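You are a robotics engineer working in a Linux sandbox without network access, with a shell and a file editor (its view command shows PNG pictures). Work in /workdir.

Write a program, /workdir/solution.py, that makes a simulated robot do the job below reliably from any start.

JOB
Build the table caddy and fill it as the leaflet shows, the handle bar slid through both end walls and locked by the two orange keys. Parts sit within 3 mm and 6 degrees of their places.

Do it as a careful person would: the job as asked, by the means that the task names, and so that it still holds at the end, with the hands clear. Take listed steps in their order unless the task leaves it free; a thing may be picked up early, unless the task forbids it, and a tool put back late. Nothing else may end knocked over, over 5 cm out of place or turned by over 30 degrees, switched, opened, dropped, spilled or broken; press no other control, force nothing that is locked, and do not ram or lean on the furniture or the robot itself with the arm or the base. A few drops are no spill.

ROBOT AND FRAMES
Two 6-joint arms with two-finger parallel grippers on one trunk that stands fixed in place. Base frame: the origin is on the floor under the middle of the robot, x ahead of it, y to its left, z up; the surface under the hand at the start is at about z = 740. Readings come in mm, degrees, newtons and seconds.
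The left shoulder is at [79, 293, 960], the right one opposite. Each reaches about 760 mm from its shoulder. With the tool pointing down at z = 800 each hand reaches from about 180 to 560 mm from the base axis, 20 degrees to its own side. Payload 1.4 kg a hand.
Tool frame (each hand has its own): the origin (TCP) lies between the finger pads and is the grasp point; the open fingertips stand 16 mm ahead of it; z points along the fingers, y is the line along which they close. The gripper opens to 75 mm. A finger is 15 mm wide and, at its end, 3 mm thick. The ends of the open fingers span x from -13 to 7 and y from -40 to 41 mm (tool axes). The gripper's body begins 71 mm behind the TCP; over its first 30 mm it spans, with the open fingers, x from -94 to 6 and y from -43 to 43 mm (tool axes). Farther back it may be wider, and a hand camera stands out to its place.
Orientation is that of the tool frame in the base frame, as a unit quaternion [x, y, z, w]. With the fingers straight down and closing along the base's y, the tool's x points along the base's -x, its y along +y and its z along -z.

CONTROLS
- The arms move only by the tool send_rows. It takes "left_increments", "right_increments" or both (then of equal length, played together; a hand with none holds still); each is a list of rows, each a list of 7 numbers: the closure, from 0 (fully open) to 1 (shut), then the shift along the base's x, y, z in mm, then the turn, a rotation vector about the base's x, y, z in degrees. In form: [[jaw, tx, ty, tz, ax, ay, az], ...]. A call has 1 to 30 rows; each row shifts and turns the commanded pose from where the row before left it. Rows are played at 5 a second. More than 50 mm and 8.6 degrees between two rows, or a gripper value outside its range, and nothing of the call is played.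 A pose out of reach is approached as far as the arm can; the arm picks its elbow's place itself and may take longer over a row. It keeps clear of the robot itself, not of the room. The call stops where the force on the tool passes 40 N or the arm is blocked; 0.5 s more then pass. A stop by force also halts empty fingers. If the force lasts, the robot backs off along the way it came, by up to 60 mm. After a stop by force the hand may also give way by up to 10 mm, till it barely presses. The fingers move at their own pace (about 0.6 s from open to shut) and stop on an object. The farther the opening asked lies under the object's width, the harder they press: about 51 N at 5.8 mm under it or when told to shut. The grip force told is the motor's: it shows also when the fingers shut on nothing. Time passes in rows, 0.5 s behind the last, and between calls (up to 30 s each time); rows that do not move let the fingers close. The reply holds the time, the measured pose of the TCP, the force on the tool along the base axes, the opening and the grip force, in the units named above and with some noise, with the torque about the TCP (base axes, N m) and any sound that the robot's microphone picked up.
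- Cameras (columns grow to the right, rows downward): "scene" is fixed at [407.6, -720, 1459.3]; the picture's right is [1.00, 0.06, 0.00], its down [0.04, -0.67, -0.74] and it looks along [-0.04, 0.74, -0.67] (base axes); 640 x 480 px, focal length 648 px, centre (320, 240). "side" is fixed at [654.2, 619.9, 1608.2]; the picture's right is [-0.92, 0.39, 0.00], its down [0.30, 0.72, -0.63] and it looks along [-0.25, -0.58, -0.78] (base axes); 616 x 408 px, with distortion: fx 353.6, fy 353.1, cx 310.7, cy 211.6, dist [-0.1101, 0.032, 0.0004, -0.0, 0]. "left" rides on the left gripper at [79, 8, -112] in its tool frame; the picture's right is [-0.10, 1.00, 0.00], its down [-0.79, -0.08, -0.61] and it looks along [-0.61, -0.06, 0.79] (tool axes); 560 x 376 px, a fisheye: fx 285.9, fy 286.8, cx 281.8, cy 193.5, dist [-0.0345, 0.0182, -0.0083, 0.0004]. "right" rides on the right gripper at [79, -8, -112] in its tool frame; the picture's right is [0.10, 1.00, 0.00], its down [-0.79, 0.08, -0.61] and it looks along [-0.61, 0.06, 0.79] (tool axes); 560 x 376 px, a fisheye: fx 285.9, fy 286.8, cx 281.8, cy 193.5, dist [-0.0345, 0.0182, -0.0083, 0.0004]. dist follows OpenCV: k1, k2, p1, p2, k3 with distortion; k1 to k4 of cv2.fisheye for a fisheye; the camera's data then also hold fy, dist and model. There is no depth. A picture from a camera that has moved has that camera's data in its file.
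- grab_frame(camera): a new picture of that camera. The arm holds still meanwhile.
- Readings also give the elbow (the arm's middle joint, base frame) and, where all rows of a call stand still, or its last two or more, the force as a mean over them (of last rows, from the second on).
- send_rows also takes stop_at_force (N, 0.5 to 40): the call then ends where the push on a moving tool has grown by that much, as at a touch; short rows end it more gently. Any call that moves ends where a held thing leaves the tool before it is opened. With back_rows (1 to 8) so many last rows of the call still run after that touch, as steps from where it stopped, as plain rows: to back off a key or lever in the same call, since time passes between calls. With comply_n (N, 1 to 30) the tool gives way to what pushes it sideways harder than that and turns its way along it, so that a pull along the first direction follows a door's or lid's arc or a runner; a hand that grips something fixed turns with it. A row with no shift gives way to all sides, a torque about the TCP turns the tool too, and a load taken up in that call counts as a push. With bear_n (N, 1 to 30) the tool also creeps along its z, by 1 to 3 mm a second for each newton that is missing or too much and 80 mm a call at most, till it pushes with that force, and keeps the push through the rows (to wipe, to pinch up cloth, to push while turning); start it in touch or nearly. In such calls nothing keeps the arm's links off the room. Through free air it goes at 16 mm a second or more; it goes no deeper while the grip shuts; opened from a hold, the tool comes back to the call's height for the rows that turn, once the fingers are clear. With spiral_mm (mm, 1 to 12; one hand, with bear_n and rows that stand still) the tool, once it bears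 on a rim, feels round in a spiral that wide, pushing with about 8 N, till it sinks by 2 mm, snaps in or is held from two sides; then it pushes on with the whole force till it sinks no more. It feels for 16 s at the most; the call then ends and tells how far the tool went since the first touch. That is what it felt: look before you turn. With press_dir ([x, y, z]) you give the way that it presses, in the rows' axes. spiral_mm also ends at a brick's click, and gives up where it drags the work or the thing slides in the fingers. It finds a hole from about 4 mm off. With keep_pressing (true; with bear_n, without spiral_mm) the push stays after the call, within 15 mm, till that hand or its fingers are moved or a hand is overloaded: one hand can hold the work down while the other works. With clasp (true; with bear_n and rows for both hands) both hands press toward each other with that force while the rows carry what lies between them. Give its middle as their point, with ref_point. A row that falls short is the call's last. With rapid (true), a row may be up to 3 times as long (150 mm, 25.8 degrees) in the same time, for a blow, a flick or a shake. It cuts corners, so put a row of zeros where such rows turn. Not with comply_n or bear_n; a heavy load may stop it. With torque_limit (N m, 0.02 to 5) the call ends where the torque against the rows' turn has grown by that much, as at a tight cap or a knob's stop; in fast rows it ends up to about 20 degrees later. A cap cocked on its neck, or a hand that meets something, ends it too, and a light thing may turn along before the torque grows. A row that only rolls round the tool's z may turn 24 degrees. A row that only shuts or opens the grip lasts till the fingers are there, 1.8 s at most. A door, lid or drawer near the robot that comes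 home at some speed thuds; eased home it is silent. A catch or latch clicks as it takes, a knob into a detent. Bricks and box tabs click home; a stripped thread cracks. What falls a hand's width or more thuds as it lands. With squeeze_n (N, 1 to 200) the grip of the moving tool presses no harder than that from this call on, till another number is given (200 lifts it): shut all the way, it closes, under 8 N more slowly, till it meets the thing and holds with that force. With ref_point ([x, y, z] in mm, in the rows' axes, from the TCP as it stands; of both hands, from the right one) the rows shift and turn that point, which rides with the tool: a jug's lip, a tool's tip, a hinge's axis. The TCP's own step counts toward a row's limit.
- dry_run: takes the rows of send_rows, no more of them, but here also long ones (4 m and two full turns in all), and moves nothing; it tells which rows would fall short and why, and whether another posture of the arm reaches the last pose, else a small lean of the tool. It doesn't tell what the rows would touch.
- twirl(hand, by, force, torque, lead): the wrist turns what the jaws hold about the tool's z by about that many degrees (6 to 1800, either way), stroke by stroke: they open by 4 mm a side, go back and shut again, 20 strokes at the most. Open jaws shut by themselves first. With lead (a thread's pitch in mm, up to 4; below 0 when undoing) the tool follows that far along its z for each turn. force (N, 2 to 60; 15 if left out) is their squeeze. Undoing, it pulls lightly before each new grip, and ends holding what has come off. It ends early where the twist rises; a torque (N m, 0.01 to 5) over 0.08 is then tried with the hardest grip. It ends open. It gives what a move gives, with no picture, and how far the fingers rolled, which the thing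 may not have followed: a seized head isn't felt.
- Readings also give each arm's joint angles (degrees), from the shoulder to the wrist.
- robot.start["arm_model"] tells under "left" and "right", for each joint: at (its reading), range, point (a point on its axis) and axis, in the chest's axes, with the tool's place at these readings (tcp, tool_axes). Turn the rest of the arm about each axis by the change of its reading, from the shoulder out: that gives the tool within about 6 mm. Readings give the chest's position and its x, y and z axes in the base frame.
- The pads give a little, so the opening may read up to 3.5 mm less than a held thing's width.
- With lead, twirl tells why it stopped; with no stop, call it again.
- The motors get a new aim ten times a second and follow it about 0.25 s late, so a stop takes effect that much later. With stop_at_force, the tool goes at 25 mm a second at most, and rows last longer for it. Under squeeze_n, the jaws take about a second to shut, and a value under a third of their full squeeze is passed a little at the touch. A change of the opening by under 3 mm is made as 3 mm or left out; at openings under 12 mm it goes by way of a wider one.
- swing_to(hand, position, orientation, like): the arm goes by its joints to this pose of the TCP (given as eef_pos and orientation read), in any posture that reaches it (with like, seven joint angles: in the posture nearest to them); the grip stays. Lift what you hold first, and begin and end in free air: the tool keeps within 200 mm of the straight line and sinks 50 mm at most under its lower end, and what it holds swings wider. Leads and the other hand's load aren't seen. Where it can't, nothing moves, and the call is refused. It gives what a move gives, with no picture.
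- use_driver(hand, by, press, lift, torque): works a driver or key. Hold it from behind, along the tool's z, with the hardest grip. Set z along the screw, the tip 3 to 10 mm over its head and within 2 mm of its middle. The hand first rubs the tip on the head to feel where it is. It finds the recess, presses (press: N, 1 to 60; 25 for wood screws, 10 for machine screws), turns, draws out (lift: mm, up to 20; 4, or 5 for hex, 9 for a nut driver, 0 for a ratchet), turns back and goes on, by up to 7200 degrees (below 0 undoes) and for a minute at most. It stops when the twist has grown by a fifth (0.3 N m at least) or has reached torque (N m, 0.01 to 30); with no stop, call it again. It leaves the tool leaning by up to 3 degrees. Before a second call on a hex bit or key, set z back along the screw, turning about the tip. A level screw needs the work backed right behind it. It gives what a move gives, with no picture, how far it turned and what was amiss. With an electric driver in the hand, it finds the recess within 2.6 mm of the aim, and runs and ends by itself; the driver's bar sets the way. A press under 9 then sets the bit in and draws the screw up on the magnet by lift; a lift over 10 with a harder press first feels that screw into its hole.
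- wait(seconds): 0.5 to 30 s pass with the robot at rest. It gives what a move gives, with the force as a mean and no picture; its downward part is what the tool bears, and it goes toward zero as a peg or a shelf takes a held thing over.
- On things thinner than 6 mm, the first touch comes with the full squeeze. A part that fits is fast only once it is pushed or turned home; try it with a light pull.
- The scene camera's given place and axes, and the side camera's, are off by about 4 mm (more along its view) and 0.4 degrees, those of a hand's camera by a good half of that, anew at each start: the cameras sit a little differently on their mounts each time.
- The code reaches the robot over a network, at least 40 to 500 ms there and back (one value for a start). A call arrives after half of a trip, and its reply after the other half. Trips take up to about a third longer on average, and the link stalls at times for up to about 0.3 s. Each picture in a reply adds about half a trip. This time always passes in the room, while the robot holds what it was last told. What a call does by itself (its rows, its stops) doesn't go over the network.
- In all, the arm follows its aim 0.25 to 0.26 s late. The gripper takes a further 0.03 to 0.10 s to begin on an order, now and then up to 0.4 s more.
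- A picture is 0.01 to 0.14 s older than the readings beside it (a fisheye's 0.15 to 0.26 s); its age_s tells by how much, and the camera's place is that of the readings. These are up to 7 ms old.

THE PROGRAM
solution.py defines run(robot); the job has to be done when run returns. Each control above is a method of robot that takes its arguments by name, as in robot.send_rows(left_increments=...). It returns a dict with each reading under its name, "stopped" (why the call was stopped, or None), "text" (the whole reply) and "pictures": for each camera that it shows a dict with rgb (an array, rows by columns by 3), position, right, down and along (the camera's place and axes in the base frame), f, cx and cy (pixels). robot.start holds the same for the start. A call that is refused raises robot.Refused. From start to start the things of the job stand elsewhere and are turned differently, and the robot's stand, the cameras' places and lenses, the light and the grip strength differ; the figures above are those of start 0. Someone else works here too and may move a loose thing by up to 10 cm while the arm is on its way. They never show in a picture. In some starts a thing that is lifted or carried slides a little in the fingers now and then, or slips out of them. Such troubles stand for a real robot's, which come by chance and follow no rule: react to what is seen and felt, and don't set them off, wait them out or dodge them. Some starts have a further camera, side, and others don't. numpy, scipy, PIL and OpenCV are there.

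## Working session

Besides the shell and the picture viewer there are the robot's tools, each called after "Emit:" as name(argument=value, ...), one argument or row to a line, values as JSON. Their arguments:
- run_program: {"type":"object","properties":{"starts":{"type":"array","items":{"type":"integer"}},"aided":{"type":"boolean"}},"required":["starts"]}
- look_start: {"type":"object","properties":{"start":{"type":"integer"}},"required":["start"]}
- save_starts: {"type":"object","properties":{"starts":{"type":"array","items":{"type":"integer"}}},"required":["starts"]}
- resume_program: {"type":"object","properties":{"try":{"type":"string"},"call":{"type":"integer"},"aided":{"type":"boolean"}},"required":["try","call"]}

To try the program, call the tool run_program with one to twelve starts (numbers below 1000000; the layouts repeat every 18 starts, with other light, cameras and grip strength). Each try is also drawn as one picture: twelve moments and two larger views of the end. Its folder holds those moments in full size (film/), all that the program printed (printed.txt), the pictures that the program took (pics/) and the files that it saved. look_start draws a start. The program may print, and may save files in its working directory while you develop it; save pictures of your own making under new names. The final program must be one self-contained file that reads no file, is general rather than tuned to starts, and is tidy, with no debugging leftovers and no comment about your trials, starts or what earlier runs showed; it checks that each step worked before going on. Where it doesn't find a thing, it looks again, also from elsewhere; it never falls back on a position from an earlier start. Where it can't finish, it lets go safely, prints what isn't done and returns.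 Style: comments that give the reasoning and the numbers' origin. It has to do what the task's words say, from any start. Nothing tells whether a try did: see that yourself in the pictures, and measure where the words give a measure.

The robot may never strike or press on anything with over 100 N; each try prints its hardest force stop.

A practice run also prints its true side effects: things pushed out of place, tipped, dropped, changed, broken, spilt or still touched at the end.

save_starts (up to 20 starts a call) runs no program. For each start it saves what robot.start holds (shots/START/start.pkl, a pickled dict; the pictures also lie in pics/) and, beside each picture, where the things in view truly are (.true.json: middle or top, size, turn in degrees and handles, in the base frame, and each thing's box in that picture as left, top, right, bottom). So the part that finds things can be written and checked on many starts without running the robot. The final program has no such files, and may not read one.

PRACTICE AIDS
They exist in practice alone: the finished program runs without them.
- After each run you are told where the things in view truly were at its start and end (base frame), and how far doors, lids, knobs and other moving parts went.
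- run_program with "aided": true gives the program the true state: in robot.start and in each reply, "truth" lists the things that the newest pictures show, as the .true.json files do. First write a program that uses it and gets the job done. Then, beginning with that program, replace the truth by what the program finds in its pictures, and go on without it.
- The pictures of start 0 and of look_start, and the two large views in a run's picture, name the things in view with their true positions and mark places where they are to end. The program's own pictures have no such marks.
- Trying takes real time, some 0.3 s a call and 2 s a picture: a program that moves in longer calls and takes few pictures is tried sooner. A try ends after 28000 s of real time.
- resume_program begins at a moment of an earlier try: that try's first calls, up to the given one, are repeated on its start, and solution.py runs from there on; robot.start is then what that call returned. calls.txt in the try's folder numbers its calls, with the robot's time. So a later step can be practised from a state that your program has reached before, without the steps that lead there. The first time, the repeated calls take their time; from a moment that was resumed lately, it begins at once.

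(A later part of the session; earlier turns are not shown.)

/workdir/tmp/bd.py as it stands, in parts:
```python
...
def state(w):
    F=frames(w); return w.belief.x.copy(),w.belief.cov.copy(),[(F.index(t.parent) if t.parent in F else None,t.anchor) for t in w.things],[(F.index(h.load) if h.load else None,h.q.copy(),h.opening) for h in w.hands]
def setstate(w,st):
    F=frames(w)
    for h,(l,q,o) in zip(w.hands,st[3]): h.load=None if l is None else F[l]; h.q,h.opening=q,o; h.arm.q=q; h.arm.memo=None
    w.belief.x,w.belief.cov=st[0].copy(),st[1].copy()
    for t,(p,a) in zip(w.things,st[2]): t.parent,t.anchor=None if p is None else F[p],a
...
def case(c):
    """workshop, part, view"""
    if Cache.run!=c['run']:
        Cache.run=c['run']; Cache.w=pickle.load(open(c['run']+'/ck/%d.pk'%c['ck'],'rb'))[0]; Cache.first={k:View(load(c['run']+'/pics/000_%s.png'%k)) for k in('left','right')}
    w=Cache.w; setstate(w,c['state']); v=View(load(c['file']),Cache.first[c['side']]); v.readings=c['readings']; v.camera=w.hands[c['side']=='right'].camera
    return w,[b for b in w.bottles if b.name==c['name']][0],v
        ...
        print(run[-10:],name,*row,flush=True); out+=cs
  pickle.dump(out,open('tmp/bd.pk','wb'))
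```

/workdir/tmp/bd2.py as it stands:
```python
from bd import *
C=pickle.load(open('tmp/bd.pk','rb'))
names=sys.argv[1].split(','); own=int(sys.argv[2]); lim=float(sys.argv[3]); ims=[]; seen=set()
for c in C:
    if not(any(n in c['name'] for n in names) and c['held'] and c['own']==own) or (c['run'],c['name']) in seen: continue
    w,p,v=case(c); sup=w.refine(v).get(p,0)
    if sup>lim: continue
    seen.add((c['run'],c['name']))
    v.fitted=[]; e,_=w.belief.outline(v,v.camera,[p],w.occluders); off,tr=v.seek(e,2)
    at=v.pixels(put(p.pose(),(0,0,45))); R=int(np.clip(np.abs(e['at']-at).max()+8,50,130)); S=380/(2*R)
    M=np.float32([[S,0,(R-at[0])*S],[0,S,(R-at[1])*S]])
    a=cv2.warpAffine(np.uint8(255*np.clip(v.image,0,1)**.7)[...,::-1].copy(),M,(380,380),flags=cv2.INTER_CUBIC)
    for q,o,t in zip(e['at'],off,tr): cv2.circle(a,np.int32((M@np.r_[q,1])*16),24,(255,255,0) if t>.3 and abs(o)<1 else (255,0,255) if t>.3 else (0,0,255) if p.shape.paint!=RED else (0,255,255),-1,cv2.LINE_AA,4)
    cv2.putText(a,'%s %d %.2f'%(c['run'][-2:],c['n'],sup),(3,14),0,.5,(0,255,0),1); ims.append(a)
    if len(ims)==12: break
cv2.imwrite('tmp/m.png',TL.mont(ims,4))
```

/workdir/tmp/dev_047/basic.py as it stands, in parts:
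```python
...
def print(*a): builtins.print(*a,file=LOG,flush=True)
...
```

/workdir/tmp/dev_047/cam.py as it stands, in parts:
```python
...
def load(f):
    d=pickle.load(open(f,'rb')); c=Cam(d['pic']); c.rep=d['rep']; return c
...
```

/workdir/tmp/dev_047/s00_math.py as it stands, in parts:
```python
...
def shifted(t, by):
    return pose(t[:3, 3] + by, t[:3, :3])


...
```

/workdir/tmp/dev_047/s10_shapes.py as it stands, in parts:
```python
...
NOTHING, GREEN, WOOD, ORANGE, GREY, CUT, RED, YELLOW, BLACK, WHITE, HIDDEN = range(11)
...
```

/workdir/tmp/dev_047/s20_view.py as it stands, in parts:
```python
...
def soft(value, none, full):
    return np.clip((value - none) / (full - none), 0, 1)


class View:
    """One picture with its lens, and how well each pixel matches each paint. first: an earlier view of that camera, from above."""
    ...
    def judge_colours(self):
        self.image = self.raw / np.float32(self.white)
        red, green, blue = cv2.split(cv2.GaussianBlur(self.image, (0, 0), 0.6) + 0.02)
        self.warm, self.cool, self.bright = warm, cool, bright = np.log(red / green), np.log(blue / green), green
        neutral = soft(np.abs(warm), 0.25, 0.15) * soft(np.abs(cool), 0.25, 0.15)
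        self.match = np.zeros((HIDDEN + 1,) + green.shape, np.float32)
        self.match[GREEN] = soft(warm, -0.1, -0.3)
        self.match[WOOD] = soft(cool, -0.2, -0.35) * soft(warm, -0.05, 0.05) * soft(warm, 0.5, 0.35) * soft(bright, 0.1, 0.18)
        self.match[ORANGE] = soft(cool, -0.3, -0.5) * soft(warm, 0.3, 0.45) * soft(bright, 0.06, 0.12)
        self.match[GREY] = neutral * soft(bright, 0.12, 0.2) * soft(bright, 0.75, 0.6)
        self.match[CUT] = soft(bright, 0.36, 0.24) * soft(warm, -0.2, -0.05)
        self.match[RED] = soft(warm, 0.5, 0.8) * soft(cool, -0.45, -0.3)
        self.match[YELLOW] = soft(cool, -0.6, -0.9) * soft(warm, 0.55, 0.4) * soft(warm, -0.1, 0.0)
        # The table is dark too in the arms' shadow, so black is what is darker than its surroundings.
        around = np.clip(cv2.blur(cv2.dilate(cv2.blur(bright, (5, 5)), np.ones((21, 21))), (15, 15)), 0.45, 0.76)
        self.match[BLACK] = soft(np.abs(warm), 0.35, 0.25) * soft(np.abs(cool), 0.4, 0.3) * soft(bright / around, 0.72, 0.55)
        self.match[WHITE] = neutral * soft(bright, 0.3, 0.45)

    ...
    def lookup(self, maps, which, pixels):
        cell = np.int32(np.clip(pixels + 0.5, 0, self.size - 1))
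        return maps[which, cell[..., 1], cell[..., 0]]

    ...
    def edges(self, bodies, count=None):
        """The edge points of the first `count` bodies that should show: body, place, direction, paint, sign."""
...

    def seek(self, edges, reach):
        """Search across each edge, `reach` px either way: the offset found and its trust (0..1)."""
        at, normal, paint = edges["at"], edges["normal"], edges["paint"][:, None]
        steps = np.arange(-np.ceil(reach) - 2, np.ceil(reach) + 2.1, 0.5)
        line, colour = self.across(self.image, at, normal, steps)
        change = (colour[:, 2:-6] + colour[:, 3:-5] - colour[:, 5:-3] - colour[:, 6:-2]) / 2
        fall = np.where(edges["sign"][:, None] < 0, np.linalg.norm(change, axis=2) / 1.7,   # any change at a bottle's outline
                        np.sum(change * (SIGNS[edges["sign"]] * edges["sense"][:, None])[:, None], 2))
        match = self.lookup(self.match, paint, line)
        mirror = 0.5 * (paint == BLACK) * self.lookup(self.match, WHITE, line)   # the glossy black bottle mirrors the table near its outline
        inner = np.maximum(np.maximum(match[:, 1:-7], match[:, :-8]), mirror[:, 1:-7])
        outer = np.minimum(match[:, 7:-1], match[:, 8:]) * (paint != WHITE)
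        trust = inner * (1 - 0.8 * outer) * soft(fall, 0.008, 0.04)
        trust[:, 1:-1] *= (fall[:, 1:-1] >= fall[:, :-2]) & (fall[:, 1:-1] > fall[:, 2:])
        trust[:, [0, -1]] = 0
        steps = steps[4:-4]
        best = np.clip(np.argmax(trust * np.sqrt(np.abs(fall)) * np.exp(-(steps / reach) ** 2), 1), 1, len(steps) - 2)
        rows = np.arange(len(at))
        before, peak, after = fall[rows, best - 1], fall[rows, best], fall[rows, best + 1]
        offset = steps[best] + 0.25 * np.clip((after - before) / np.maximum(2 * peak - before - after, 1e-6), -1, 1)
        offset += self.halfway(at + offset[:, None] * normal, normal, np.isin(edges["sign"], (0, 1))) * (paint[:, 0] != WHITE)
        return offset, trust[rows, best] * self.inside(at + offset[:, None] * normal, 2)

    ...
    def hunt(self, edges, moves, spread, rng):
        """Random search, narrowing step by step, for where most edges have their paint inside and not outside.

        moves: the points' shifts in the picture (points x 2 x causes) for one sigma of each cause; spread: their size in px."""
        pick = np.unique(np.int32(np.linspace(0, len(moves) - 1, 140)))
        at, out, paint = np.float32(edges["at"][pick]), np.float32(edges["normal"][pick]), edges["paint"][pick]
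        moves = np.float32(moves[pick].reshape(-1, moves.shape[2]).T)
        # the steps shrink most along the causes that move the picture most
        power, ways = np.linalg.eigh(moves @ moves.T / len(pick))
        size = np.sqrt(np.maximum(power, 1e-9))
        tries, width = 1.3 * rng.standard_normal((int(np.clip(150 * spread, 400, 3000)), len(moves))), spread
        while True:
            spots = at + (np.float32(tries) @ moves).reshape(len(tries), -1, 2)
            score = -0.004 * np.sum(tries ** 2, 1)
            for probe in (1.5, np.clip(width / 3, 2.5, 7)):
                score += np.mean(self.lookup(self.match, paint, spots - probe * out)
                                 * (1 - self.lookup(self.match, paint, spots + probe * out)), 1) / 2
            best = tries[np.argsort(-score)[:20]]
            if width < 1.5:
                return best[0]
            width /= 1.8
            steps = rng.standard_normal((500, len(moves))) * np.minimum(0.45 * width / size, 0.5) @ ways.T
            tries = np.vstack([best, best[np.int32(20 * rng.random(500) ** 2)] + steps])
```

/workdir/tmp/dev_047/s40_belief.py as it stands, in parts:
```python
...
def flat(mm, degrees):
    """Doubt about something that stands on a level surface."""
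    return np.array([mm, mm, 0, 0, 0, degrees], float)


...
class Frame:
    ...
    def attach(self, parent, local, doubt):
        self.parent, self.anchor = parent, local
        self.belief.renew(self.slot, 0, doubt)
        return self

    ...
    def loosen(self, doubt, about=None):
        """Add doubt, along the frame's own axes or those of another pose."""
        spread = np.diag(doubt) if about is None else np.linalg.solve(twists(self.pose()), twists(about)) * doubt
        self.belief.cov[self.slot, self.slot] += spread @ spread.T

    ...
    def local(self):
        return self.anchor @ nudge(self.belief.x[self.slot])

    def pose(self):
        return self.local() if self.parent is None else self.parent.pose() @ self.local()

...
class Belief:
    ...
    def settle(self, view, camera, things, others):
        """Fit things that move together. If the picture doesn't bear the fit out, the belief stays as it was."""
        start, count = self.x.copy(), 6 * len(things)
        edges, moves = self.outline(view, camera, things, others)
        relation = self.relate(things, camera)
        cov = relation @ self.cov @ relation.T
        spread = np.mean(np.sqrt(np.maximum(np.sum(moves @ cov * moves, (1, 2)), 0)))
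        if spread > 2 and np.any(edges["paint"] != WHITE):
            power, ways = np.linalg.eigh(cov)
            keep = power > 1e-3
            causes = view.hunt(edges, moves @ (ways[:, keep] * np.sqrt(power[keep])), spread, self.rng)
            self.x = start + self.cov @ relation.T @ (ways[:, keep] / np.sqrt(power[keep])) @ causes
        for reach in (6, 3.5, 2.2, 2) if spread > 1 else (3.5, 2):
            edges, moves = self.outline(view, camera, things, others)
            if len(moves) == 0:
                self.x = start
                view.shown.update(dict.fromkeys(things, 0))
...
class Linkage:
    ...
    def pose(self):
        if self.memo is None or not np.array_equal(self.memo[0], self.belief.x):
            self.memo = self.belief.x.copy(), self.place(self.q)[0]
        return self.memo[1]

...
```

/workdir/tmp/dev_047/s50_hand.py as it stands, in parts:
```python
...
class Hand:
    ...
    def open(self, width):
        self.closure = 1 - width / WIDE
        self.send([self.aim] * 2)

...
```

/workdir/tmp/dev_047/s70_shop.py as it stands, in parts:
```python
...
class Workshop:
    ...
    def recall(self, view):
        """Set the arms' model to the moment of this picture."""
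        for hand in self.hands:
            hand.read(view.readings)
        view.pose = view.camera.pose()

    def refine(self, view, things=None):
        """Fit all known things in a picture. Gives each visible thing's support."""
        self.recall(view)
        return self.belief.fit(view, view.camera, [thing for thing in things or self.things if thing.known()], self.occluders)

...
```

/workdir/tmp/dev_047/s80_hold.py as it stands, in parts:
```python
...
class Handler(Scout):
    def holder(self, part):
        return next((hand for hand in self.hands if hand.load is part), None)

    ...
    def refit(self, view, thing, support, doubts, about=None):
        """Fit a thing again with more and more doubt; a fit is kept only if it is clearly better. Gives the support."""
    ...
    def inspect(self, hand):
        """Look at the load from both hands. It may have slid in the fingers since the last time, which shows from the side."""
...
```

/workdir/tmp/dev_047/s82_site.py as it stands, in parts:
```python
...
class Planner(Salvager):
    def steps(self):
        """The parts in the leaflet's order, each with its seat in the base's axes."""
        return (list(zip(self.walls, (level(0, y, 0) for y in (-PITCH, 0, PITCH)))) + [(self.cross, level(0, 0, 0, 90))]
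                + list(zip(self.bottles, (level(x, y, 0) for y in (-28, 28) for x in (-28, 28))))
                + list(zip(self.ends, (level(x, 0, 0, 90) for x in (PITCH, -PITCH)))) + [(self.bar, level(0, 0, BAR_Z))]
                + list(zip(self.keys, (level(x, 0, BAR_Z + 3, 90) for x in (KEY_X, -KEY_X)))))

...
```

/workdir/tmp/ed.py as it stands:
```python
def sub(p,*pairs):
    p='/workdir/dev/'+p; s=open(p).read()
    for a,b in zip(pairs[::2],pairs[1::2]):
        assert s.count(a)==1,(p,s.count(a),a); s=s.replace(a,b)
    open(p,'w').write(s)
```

```bash
cd /workdir; export OMP_NUM_THREADS=1; cat tmp/ed.py; python - <<'E'
import sys; sys.path.insert(0,'tmp')
from ed import sub
sub('s20_view.py','''    def seek(self, edges, reach):
        """Search across each edge, `reach` px either way: the offset found and its trust (0..1)."""
        at, normal, paint = edges["at"], edges["normal"], edges["paint"][:, None]
''','''    def profile(self, edges, reach):
        """Steps across each edge, `reach` px either way; how the colour falls at each, and the trust (0..1) that the edge is there."""
        at, normal, paint = edges["at"], edges["normal"], edges["paint"][:, None]
''','''        mirror = 0.5 * (paint == BLACK) * self.lookup(self.match, WHITE, line)   # the glossy black bottle mirrors the table near its outline
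        inner = np.maximum(np.maximum(match[:, 1:-7], match[:, :-8]), mirror[:, 1:-7])
''','''        # A glossy bottle mirrors the room near its outline; its own paint shows 7 mm farther in.
        depth = 7 * self.focal[0] / np.linalg.norm(edges["point"] - self.pose[:3, 3], axis=1)
        deeper = 0.6 * (paint > CUT) * self.lookup(self.match, paint, line - (depth[:, None] * normal)[:, None])
        inner = np.maximum(np.maximum(match[:, 1:-7], match[:, :-8]), deeper[:, 4:-4])
''','''        steps = steps[4:-4]
        best =''','''        return steps[4:-4], fall, trust

    def seek(self, edges, reach):
        """The offset at which each edge is found, and its trust."""
        at, normal, (steps, fall, trust) = edges["at"], edges["normal"], self.profile(edges, reach)
        best =''','(paint[:, 0] != WHITE)\n        return offset','(edges["paint"] != WHITE)\n        return offset',
'''        tries, width = 1.3''','''        glossy = np.all(paint > CUT)
        if glossy:
            offsets, _, trust = self.profile({key: value[pick] for key, value in edges.items()}, min(4 * spread, 60))
        tries, width = 1.3''',
'''            for probe in (1.5, np.clip(width / 3, 2.5, 7)):
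                score += np.mean(self.lookup(self.match, paint, spots - probe * out)
                                 * (1 - self.lookup(self.match, paint, spots + probe * out)), 1) / 2
''','''            if glossy:
                near = cv2.blur(cv2.dilate(np.float32(trust), np.ones((1, 2 * int(np.clip(width / 2.5, 1, 5)) + 1))), (3, 1))
                score += near[np.arange(len(at)), np.clip(np.int32(2 * (np.sum((spots - at) * out, 2) - offsets[0]) + 0.5), 0, len(offsets) - 1)].mean(1)
            else:
                for probe in (1.5, np.clip(width / 3, 2.5, 7)):
                    score += np.mean(self.lookup(self.match, paint, spots - probe * out)
                                     * (1 - self.lookup(self.match, paint, spots + probe * out)), 1) / 2
''')
sub('s40_belief.py','if spread > 2 and np.any(edges["paint"] != WHITE):','if spread > 2:')
E
cat > tmp/bd3.py <<'E'
"""benchmark of inspect() on held bottles: perturbed starts against the unperturbed fit"""
from bd import *
import inspect as I,textwrap,s20_view
def variant(name,*pairs):
    s=textwrap.dedent(I.getsource(ORIG[name]))
    for a,b in zip(pairs[::2],pairs[1::2]): assert a in s,a; s=s.replace(a,b)
    d=dict(vars(s20_view)); exec(s,d); return d[name]
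ORIG=dict(seek=View.seek,hunt=View.hunt,profile=View.profile)
C=pickle.load(open('tmp/bd.pk','rb'))
PAIRS=[(a,b) for a,b in zip(C,C[1:]) if a['held'] and not a['own'] and b['own'] and b['name']==a['name'] and b['run']==a['run']]
first={}
for a,b in PAIRS: first.setdefault((a['run'],a['name']),(a,b))
PAIRS=list(first.values())
SLIPS=[(0,0,0),(6,0,0),(-6,0,0),(0,5,0),(3,3,-8),(-2,2,10)]
def now(w,p,pads,va,vb):
    s=w.refine(va,[p]).get(p,1)
    if va.shown.get(p,0)>30: s=w.refit(va,p,s,[IN_HAND*(k,1,k,1,k,1) for k in (3,8)],pads)
    return s,w.refine(vb,[p]).get(p,1)
def bench(name,logic=now,pairs=PAIRS,slips=SLIPS,verbose=False,**fn):
    for k in ORIG: setattr(View,k,fn.get(k,ORIG[k]))
    Workshop.note=lambda *a:None
    R={}
    for a,b in pairs:
        w,p,vb=case(b); w,p,va=case(a); h=w.holder(p); row=[]
        for v in (vb,va): w.refine(v,[t for t in w.things if t is not p])
        st=state(w)
        for dx,dz,piv in slips:
            setstate(w,st); w.recall(va); pads=h.pose()@pose(PAD); l0=p.local()
            p.anchor=pose(PAD-(dx,0,dz),rot(Y,-piv))@pose(-PAD)@p.anchor
            s=logic(w,p,pads,va,vb)
            foot=(put(p.local(),(0,0,0))-put(l0,(0,0,0)))
            row.append([*s,*foot])
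        row=np.array(row); err=np.linalg.norm(row[:,2:]-row[0,2:],axis=1); err[0]=np.linalg.norm(row[0,2:])
        R.setdefault(a['name'][:4],[]).append(np.r_[row[0,:2],err])
        if verbose and err.max()>2.5: print(a['run'][-2:],a['n'],a['name'][:4],row[0],np.round(err[1:],1),np.round(row[1:,0],1),np.round(row[1:,1],1),flush=True)
    for k,r in R.items():
        r=np.array(r); print('%-8s %s sup %.2f/%.2f min %.2f  own shift %.1f max %.1f | misses>2.5mm'%(name,k,r[:,0].mean(),r[:,1].mean(),r[:,0].min(),r[:,2].mean(),r[:,2].max()),(r[:,3:]>2.5).sum(0),'>4',(r[:,3:]>4).sum(0),'of',len(r),flush=True)
    return R
E
cat > tmp/bd4.py <<'E'
from bd3 import *
def joint(w,p,pads,va,vb):
    def both():
        s=[w.refine(v,[p]).get(p,0) for v in (va,vb)]; return s
    s=both()
    for k in (3,8):
        if np.mean(s)<0.75:
            before=w.belief.x.copy(),w.belief.cov.copy(); p.loosen(IN_HAND*(k,1,k,1,k,1),pads); t=both()
            if np.mean(t)>max(np.mean(s)+0.08,0.4): s=t
            else: w.belief.x,w.belief.cov=before
    return s
k=sys.argv[1]
if k=='a': bench('sweep',verbose=True)
if k=='b': bench('joint',joint,verbose=True)
E
(time python tmp/bd4.py a > tmp/o1.txt) 2>&1 | grep real & (python tmp/bd4.py b > tmp/o2.txt); wait; cat tmp/o1.txt tmp/o2.txt
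```

```text
def sub(p,*pairs):
    p='/workdir/dev/'+p; s=open(p).read()
    for a,b in zip(pairs[::2],pairs[1::2]):
        assert s.count(a)==1,(p,s.count(a),a); s=s.replace(a,b)
    open(p,'w').write(s)
real	1m15.998s
42 256 pepp [ 0.31  0.41 -1.09 -0.11  0.83] [ 1.2  7.1  4.7  9.3 11.3] [0.4 0.2 0.2 0.2 0.1] [0.3 0.  0.4 0.3 0.5]
42 289 sauc [ 0.75  0.74  1.48 -0.05 -1.35] [0.6 0.7 0.9 0.6 6.8] [0.7 0.7 0.7 0.7 0.7] [0.7 0.7 0.7 0.7 0.6]
45 207 salt [ 0.87  0.88 -1.97 -0.34 -1.8 ] [0.2 0.2 0.5 0.5 0.4] [0.9 0.9 0.9 0.9 0.9] [0.9 0.8 0.9 0.9 0.8]
45 314 sauc [ 0.83  0.7   3.21 -0.15 -1.27] [0.2 0.2 0.4 1.4 1.2] [0.9 0.9 0.9 0.9 0.7] [0.7 0.7 0.7 0.7 0.7]
48 192 salt [ 0.67  0.58  2.65 -0.36 -0.39] [1.9 0.5 0.9 5.5 1.6] [0.6 0.7 0.7 0.6 0.5] [0.5 0.6 0.5 0.5 0.5]
48 251 pepp [ 0.68  0.74 -0.92  0.22 -0.21] [0.3 0.9 0.5 3.3 4.9] [0.7 0.5 0.7 0.5 0.6] [0.7 0.6 0.7 0.5 0.5]
48 282 sauc [ 0.88  0.62 -0.13  0.19 -0.65] [0.3 2.1 0.4 1.6 4.4] [0.9 0.7 0.9 0.7 0.6] [0.6 0.6 0.6 0.7 0.5]
48 317 must [ 0.86  0.61  1.4  -0.05 -1.09] [0.5 0.4 1.  1.1 6.5] [0.9 0.8 0.8 0.6 0.4] [0.6 0.6 0.6 0.6 0.4]
49 197 salt [ 0.84  0.88  1.65 -0.11 -0.02] [0.1 0.1 0.4 2.6 0.5] [0.9 0.9 0.8 0.6 0.8] [0.9 0.9 0.9 1.  0.9]
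49 243 pepp [ 0.78  0.48  0.67 -0.09 -0.18] [0.1 0.3 0.6 2.6 1.3] [0.8 0.8 0.8 0.5 0.8] [0.5 0.5 0.5 0.6 0.4]
49 310 must [ 0.84  0.81 -0.18 -0.3   0.43] [0.2 0.2 4.2 0.4 0.2] [0.8 0.8 0.7 0.8 0.8] [0.8 0.8 0.7 0.8 0.8]
40 198 pepp [ 0.38  0.52 -1.02  0.11 -1.55] [0.5 0.1 0.7 0.3 4.4] [0.4 0.5 0.4 0.6 0.4] [0.6 0.5 0.6 0.6 0.6]
40 234 sauc [ 0.87  0.78 -0.16 -0.04  0.13] [0.5 0.7 0.8 1.3 2.6] [0.9 0.8 0.9 0.9 0.7] [0.8 0.8 0.8 0.8 0.7]
46 229 pepp [ 0.71  0.42 -2.21 -0.15 -0.29] [1.2 0.3 3.1 0.2 2.2] [0.5 0.7 0.6 0.7 0.6] [0.4 0.4 0.4 0.4 0.4]
46 275 sauc [ 0.54  0.74 -1.44 -0.28  0.92] [0.3 0.3 4.3 0.7 2.9] [0.6 0.5 0.4 0.5 0.4] [0.7 0.7 0.5 0.7 0.6]
53 179 salt [ 0.68  0.75  1.69  0.26 -0.29] [6.6 0.1 6.9 6.9 0.5] [0.6 0.7 0.5 0.6 0.7] [0.4 0.8 0.5 0.5 0.8]
53 215 pepp [ 0.53  0.55  0.87 -0.14  0.46] [0.2 0.4 0.6 0.1 6.1] [0.5 0.4 0.6 0.5 0.3] [0.5 0.5 0.6 0.5 0.6]
53 252 sauc [ 0.8   0.66 -1.12  0.39  0.42] [0.4 0.5 0.6 0.8 3.8] [0.8 0.7 0.8 0.8 0.7] [0.7 0.7 0.7 0.7 0.5]
53 286 must [ 0.79  0.79  0.21 -0.08  0.21] [0.4 0.3 2.7 0.4 0.6] [0.8 0.8 0.7 0.9 0.7] [0.8 0.8 0.8 0.8 0.7]
41 295 pepp [ 0.76  0.51 -0.74 -0.08  0.94] [0.3 0.4 2.7 1.1 1.7] [0.8 0.7 0.6 0.7 0.7] [0.5 0.5 0.5 0.6 0.5]
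44 199 salt [ 0.82  0.96  2.35 -0.23 -0.96] [0.3 0.3 0.9 0.5 0.4] [0.8 0.8 0.9 0.8 0.9] [1.  0.9 0.9 1.  1. ]
44 312 sauc [ 0.94  0.8   3.22  0.07 -0.78] [0.3 0.3 0.8 0.8 1.2] [0.9 0.9 0.9 0.7 0.7] [0.8 0.8 0.8 0.8 0.7]
47 222 salt [ 0.71  0.78  1.69  0.17 -0.48] [4.7 0.5 0.5 4.1 1.6] [0.7 0.7 0.7 0.7 0.7] [0.6 0.7 0.7 0.8 0.6]
47 262 pepp [ 0.69  0.43 -0.55  0.15 -0.87] [0.3 0.3 0.6 3.2 2.4] [0.7 0.7 0.7 0.6 0.5] [0.4 0.4 0.5 0.4 0.3]
sweep    salt sup 0.78/0.85 min 0.67  own shift 1.8 max 2.7 | misses>2.5mm [2 0 1 4 0] >4 [2 0 1 3 0] of 11
sweep    pepp sup 0.63/0.53 min 0.31  own shift 1.2 max 2.2 | misses>2.5mm [0 1 3 4 4] >4 [0 1 1 1 4] of 10
sweep    sauc sup 0.74/0.73 min 0.50  own shift 1.5 max 3.5 | misses>2.5mm [0 0 1 0 5] >4 [0 0 1 0 2] of 12
sweep    must sup 0.80/0.79 min 0.59  own shift 1.3 max 2.5 | misses>2.5mm [0 0 2 0 1] >4 [0 0 1 0 1] of 11
42 256 pepp [ 0.31  0.41 -1.09 -0.11  0.83] [ 1.2  7.1 15.9  2.3 15.1] [0.4 0.2 0.3 0.3 0.2] [0.3 0.  0.6 0.3 0.7]
45 207 salt [ 0.87  0.88 -1.97 -0.34 -1.8 ] [0.2 0.2 0.5 0.5 0.4] [0.9 0.9 0.9 0.9 0.9] [0.9 0.8 0.9 0.9 0.8]
45 314 sauc [ 0.83  0.7   3.21 -0.15 -1.27] [0.2 0.2 0.4 1.4 0.5] [0.9 0.9 0.9 0.9 0.8] [0.7 0.7 0.7 0.7 0.7]
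48 192 salt [ 0.67  0.58  2.65 -0.36 -0.39] [1.9 0.5 0.9 1.  0.6] [0.6 0.7 0.7 0.7 0.7] [0.5 0.6 0.5 0.6 0.5]
49 197 salt [ 0.84  0.88  1.65 -0.11 -0.02] [0.1 0.1 0.4 2.6 0.5] [0.9 0.9 0.8 0.6 0.8] [0.9 0.9 0.9 1.  0.9]
40 198 pepp [ 0.5   0.61 -1.68  0.25 -1.01] [0.4 0.1 0.4 0.3 3.8] [0.6 0.5 0.5 0.5 0.4] [0.6 0.6 0.6 0.6 0.6]
53 215 pepp [ 0.53  0.55  0.78 -0.17  0.49] [0.2 0.4 0.7 2.5 5.9] [0.5 0.4 0.5 0.3 0.3] [0.5 0.5 0.6 0.6 0.6]
44 199 salt [ 0.82  0.96  2.35 -0.23 -0.96] [0.4 0.3 0.9 0.5 0.9] [0.9 0.8 0.9 0.8 0.9] [1.  0.9 0.9 1.  1. ]
44 312 sauc [ 0.94  0.8   3.22  0.08 -0.78] [0.3 0.3 0.7 0.8 0.9] [0.9 0.9 0.9 0.7 0.9] [0.8 0.8 0.8 0.8 0.8]
47 222 salt [ 0.71  0.78  1.69  0.17 -0.48] [0.2 0.5 0.6 4.1 1.6] [0.7 0.7 0.7 0.7 0.7] [0.8 0.7 0.7 0.8 0.6]
joint    salt sup 0.78/0.85 min 0.67  own shift 1.8 max 2.7 | misses>2.5mm [0 0 0 2 0] >4 [0 0 0 1 0] of 11
joint    pepp sup 0.65/0.54 min 0.31  own shift 1.2 max 2.2 | misses>2.5mm [0 1 1 1 3] >4 [0 1 1 0 2] of 10
joint    sauc sup 0.74/0.73 min 0.50  own shift 1.5 max 3.5 | misses>2.5mm [0 0 0 0 0] >4 [0 0 0 0 0] of 12
joint    must sup 0.80/0.79 min 0.61  own shift 1.4 max 2.5 | misses>2.5mm [0 0 0 0 0] >4 [0 0 0 0 0] of 11
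```

```bash
cd /workdir; export OMP_NUM_THREADS=1; python tmp/bd2.py pepp 0 0.7; cp tmp/m.png tmp/m1.png; python tmp/bd2.py pepp 1 0.55; python - <<'E'
import cv2,numpy as np
a,b=cv2.imread('tmp/m1.png'),cv2.imread('tmp/m.png'); print(a.shape,b.shape); cv2.imwrite('tmp/m.png',np.vstack([a[:760],b[:380]]))
E
```

```text
(1140, 1520, 3) (760, 1520, 3)
```

View /workdir/tmp/m.png

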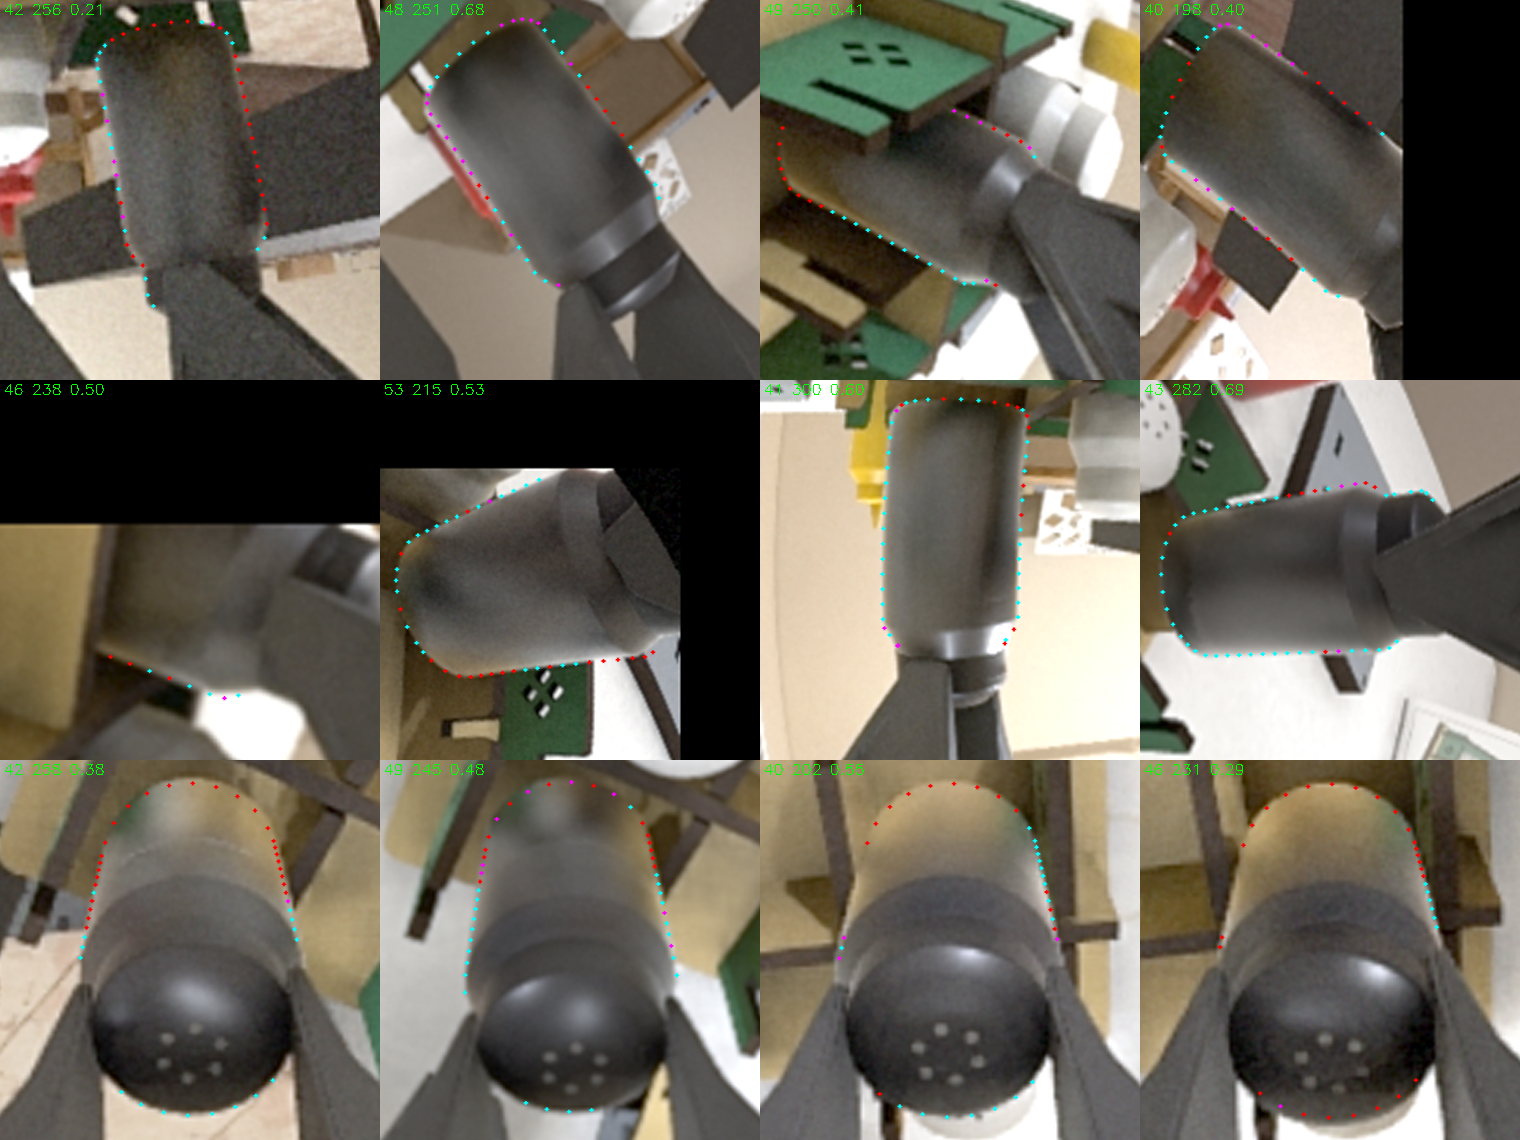

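```bash
cd /workdir; export OMP_NUM_THREADS=1; cat > tmp/bd4.py <<'E'
from bd3 import *
def joint(w,p,pads,va,vb):
    def both():
        s=[w.refine(v,[p]).get(p,0) for v in (va,vb)]; return s
    s=both()
    for k in (3,8):
        if np.mean(s)<0.75:
            before=w.belief.x.copy(),w.belief.cov.copy(); p.loosen(IN_HAND*(k,1,k,1,k,1),pads); t=both()
            if np.mean(t)>max(np.mean(s)+0.08,0.4): s=t
            else: w.belief.x,w.belief.cov=before
    return s
def false_support(name,names,**fn):
    for k in ORIG: setattr(View,k,fn.get(k,ORIG[k]))
    R={}
    for c in C:
        if c['held'] or not any(n in c['name'] for n in names): continue
        w,p,v=case(c); w.refine(v,[t for t in w.things if t is not p]); st=state(w)
        for rep in range(7):
            setstate(w,st); d=(0,10,10,20,20,50,50)[rep]; p0=p.pose(); p.attach(None,shifted(p0,np.r_[d*np.cos(2*rep+.5),d*np.sin(2*rep+.5),0]),flat(1.5,0))
            s=w.refine(v,[p]).get(p,0)
            if v.shown.get(p,0)>30 and (d==0 or np.linalg.norm((p.pose()-p0)[:2,3])>4): R.setdefault((c['name'][:4],d),[]).append(s)
    for n in names: print(name,n,'true %.2f min %.2f'%(np.mean(R[n,0]),min(R[n,0])),*['| %d mm: %.2f >0.3: %d/%d'%(d,np.mean(R[n,d]),np.sum(np.array(R[n,d])>.3),len(R[n,d])) for d in (10,20,50) if (n,d) in R],flush=True)
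if __name__=='__main__':
  PP=[(a,b) for a,b in zip(C,C[1:]) if a['held'] and not a['own'] and b['own'] and 'pepp' in a['name'] and b['n']-a['n']<9]
  IN='deeper[:, 4:-4])'; OUT='* (paint != WHITE)\n'
  V=dict(base={},
    floor=dict(profile=variant('profile',IN,'np.maximum(deeper[:, 4:-4], 0.45 * (paint == BLACK)))')),
    out=dict(profile=variant('profile',OUT,'* (paint != WHITE) * (1 - 0.5 * (paint == BLACK))\n')),
    both=dict(profile=variant('profile',IN,'np.maximum(deeper[:, 4:-4], 0.45 * (paint == BLACK)))',OUT,'* (paint != WHITE) * (1 - 0.5 * (paint == BLACK))\n')))
  for k in sys.argv[1:]:
    bench(k,joint,PP,**V[k]); false_support(k,['pepp']+['salt','sauc','must']*(k=='base'),**V[k])
E
(time python tmp/bd4.py base floor > tmp/o1.txt) 2>&1 | grep real & (python tmp/bd4.py out both > tmp/o2.txt); wait; cat tmp/o1.txt tmp/o2.txt
```

```text
real	3m29.566s
base     pepp sup 0.65/0.56 min 0.29  own shift 0.9 max 2.2 | misses>2.5mm [3 3 8 7 8] >4 [1 2 2 4 8] of 24
base pepp true 0.44 min 0.28 | 10 mm: 0.24 >0.3: 13/37 | 20 mm: 0.11 >0.3: 0/40 | 50 mm: 0.04 >0.3: 0/42
base salt true 0.81 min 0.66 | 10 mm: 0.53 >0.3: 32/41 | 20 mm: 0.29 >0.3: 18/45 | 50 mm: 0.26 >0.3: 14/42
base sauc true 0.66 min 0.55 | 10 mm: 0.29 >0.3: 8/26 | 20 mm: 0.08 >0.3: 3/44 | 50 mm: 0.02 >0.3: 0/47
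base must true 0.67 min 0.59 | 10 mm: 0.23 >0.3: 7/34 | 20 mm: 0.09 >0.3: 0/40 | 50 mm: 0.01 >0.3: 0/44
floor    pepp sup 0.71/0.80 min 0.31  own shift 1.0 max 4.5 | misses>2.5mm [0 3 7 3 3] >4 [0 2 5 1 3] of 24
floor pepp true 0.62 min 0.38 | 10 mm: 0.35 >0.3: 17/36 | 20 mm: 0.14 >0.3: 1/41 | 50 mm: 0.09 >0.3: 1/41
out      pepp sup 0.73/0.63 min 0.40  own shift 1.3 max 4.8 | misses>2.5mm [3 5 6 8 4] >4 [1 2 2 5 4] of 24
out pepp true 0.45 min 0.28 | 10 mm: 0.24 >0.3: 12/42 | 20 mm: 0.14 >0.3: 2/40 | 50 mm: 0.07 >0.3: 0/42
both     pepp sup 0.77/0.85 min 0.43  own shift 0.9 max 2.3 | misses>2.5mm [1 0 7 2 2] >4 [0 0 3 2 1] of 24
both pepp true 0.67 min 0.46 | 10 mm: 0.35 >0.3: 17/38 | 20 mm: 0.17 >0.3: 5/41 | 50 mm: 0.12 >0.3: 1/42
```

```bash
cd /workdir; export OMP_NUM_THREADS=1; python - <<'E'
import sys; sys.path.insert(0,'tmp')
from ed import sub
sub('s20_view.py','''        # A glossy bottle mirrors the room near its outline; its own paint shows 7 mm farther in.
        depth = 7 * self.focal[0] / np.linalg.norm(edges["point"] - self.pose[:3, 3], axis=1)
        deeper = 0.6 * (paint > CUT) * self.lookup(self.match, paint, line - (depth[:, None] * normal)[:, None])
        inner = np.maximum(np.maximum(match[:, 1:-7], match[:, :-8]), deeper[:, 4:-4])
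        outer = np.minimum(match[:, 7:-1], match[:, 8:]) * (paint != WHITE)
''','''        # A glossy bottle mirrors the room near its outline, and its own paint shows 7 mm farther in; the black one mirrors it all over.
        depth = 7 * self.focal[0] / np.linalg.norm(edges["point"] - self.pose[:3, 3], axis=1)
        deeper = self.lookup(self.match, paint, line[:, 4:-4] - (depth[:, None] * normal)[:, None])
        inner = np.maximum(np.maximum(match[:, 1:-7], match[:, :-8]), np.maximum(0.6 * (paint > CUT) * deeper, 0.45 * (paint == BLACK)))
        outer = np.minimum(match[:, 7:-1], match[:, 8:]) * np.select([paint == WHITE, paint == BLACK], [0, 0.5], 1)   # these two are all around
''','''        self.warm, self.cool, self.bright =''','''        self.noise = np.median(np.linalg.norm(np.diff(cv2.blur(self.image, (2, 3))[::3, ::2], axis=1), axis=2)) / 1.7
        self.warm, self.cool, self.bright =''')
E
cat > tmp/bd5.py <<'E'
from bd4 import *
N={}
for c in C[::9]:
    w,p,v=case(c); N.setdefault(c['run'][-2:]+c['side'][0],[]).append(v.noise)
if 'n' in sys.argv: print({k:round(float(np.mean(x)),4) for k,x in N.items()})
for k in sys.argv[1:]:
    if k=='n': continue
    V=dict(profile=variant('profile','soft(fall, 0.008, 0.04)','soft(fall - %s * self.noise * (paint > CUT), 0.008, 0.04)'%k))
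    bench(k,joint,[x for x in PAIRS if 'salt' in x[0]['name'] or 'pepp' in x[0]['name']],**V); false_support(k,['pepp','salt'],**V)
E
(time python tmp/bd5.py n 0 1 > tmp/o1.txt) 2>&1 | grep real & (python tmp/bd5.py 0.6 1.6 > tmp/o2.txt); wait; cat tmp/o1.txt tmp/o2.txt; grep -a -i "pepper" runs/047_start47/printed.txt | head -5
```

```text
real	2m28.736s
{'42l': 0.0078, '45l': 0.0143, '48l': 0.0067, '49l': 0.0071, '40l': 0.0083, '46l': 0.009, '46r': 0.0078, '52l': 0.0075, '52r': 0.0075, '53r': 0.0093, '53l': 0.0096, '41r': 0.0066, '41l': 0.0089, '43r': 0.0051, '43l': 0.0085, '44l': 0.0074, '44r': 0.0108, '47l': 0.0137}
0        salt sup 0.78/0.85 min 0.67  own shift 1.8 max 2.7 | misses>2.5mm [1 0 0 1 0] >4 [1 0 0 1 0] of 11
0        pepp sup 0.77/0.83 min 0.43  own shift 1.2 max 2.0 | misses>2.5mm [0 0 2 0 0] >4 [0 0 1 0 0] of 10
0 pepp true 0.67 min 0.46 | 10 mm: 0.37 >0.3: 17/36 | 20 mm: 0.16 >0.3: 2/40 | 50 mm: 0.12 >0.3: 2/42
0 salt true 0.81 min 0.66 | 10 mm: 0.53 >0.3: 32/41 | 20 mm: 0.28 >0.3: 18/45 | 50 mm: 0.26 >0.3: 14/42
1        salt sup 0.77/0.85 min 0.66  own shift 1.8 max 2.7 | misses>2.5mm [0 0 0 1 0] >4 [0 0 0 1 0] of 11
1        pepp sup 0.75/0.75 min 0.40  own shift 1.5 max 3.7 | misses>2.5mm [0 1 1 2 1] >4 [0 0 0 0 0] of 10
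1 pepp true 0.64 min 0.42 | 10 mm: 0.35 >0.3: 17/35 | 20 mm: 0.14 >0.3: 3/39 | 50 mm: 0.10 >0.3: 0/42
1 salt true 0.79 min 0.60 | 10 mm: 0.47 >0.3: 25/39 | 20 mm: 0.19 >0.3: 5/45 | 50 mm: 0.17 >0.3: 3/42
0.6      salt sup 0.77/0.85 min 0.66  own shift 1.8 max 2.7 | misses>2.5mm [0 1 0 1 0] >4 [0 0 0 1 0] of 11
0.6      pepp sup 0.75/0.79 min 0.40  own shift 1.2 max 2.9 | misses>2.5mm [0 0 2 2 0] >4 [0 0 0 0 0] of 10
0.6 pepp true 0.65 min 0.42 | 10 mm: 0.36 >0.3: 17/34 | 20 mm: 0.15 >0.3: 3/41 | 50 mm: 0.11 >0.3: 2/42
0.6 salt true 0.80 min 0.63 | 10 mm: 0.49 >0.3: 27/40 | 20 mm: 0.23 >0.3: 9/45 | 50 mm: 0.20 >0.3: 5/43
1.6      salt sup 0.76/0.84 min 0.66  own shift 1.8 max 2.7 | misses>2.5mm [0 0 0 0 0] >4 [0 0 0 0 0] of 11
1.6      pepp sup 0.72/0.77 min 0.38  own shift 1.4 max 3.7 | misses>2.5mm [1 1 2 1 1] >4 [0 0 0 0 0] of 10
1.6 pepp true 0.63 min 0.37 | 10 mm: 0.33 >0.3: 13/35 | 20 mm: 0.14 >0.3: 2/38 | 50 mm: 0.08 >0.3: 0/42
1.6 salt true 0.77 min 0.57 | 10 mm: 0.43 >0.3: 23/39 | 20 mm: 0.17 >0.3: 3/46 | 50 mm: 0.16 >0.3: 2/41
```

```bash
cd /workdir; export OMP_NUM_THREADS=1; python - <<'E'
import sys; sys.path.insert(0,'tmp')
from ed import sub
sub('s20_view.py','self.noise = np.median(np.linalg.norm(np.diff(cv2.blur(self.image, (2, 3))[::3, ::2], axis=1), axis=2)) / 1.7',
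'self.noise = 0.75 * np.median(np.linalg.norm(np.diff(cv2.blur(self.image, (2, 3))[::3, ::2], axis=1), axis=2))',
'soft(fall, 0.008, 0.04)','soft(fall - self.noise * (paint > CUT), 0.008, 0.04)')
E
sed -n '/CHECKPOINT 247/,/shut/p' runs/047_start47/log.txt | cut -c1-170; grep -a "guess pepper" runs/047_start47/log.txt | cut -c1-150; python - <<'E'
import sys; sys.path[:0]=['/workdir/dev','/workdir/tmp']
from harness import *
for k in (20,57,153,204,247):
    w=pickle.load(open('runs/047_start47/ck/%d.pk'%k,'rb'))[0]; print(k,[b.pose()[:2,3] for b in w.bottles])
E
for r in runs/04[567]_*; do echo $r $(sed -n '/CHECKPOINT.*survey/,$p' $r/log.txt | grep -c "guess .*\(shaker\|bottle\)"); done
```

```text
[247 444s] CHECKPOINT 247 salt shaker
[247 444s] pepper shaker right [-1.11 -1.11 82.33] [ 0.11  0.11 -0.99]
[251 453s]   look r rightr:97 keyblo:98 base:97 sidewa:70 tabbed:93 endwal:60 pepper:69 handle:83 key:100 key:100 
[254 457s]   look r rightr:98 keyblo:83 base:95 sidewa:79 tabbed:80 pepper:62 handle:93 key:100 key:100 
[256 462s]    shut 34.0
[20 28s]    guess pepper shaker [(0.77, array([331. ,   6.5])), (0.1, array([509.5, 521. ])), (0.1, array([460.5, 524.5]))]
[159 307s]    guess pepper shaker [(0.35, array([ 271.5, -186. ])), (0.29, array([ 261., -151.])), (0.22, array([ 306.5, -242. ]))]
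[164 313s]    guess pepper shaker [(0.4, array([ 271.5, -158. ])), (0.35, array([ 250.5, -123. ])), (0.24, array([ 275., -193.]))]
[200 369s]    guess pepper shaker [(0.41, array([ 299.5, -256. ])), (0.22, array([ 250.5, -112.5])), (0.16, array([ 261. , -238.5]))]
20 [array([623.22, 346.31]), array([332.26,   5.83]), array([376.39, 206.27]), array([594.36, 419.42])]
57 [array([623.08, 346.66]), array([ 296.14, -185.99]), array([376.03, 206.66]), array([594.29, 419.99])]
153 [array([623.06, 346.37]), array([ 296.14, -185.99]), array([376.14, 207.07]), array([594.64, 419.51])]
204 [array([622.92, 344.55]), array([ 298.91, -253.86]), array([376.82, 202.6 ]), array([594.19, 417.93])]
247 [array([340.49,  71.72]), array([ 299.01, -254.09]), array([376.42, 204.02]), array([594.3 , 417.85])]
runs/045_start42 1
runs/045_start45 15
runs/045_start48 4
runs/045_start49 5
runs/046_start40 1
runs/046_start46 6
runs/046_start52 13
runs/046_start53 0
runs/047_start41 5
runs/047_start43 7
runs/047_start44 2
runs/047_start47 9
```

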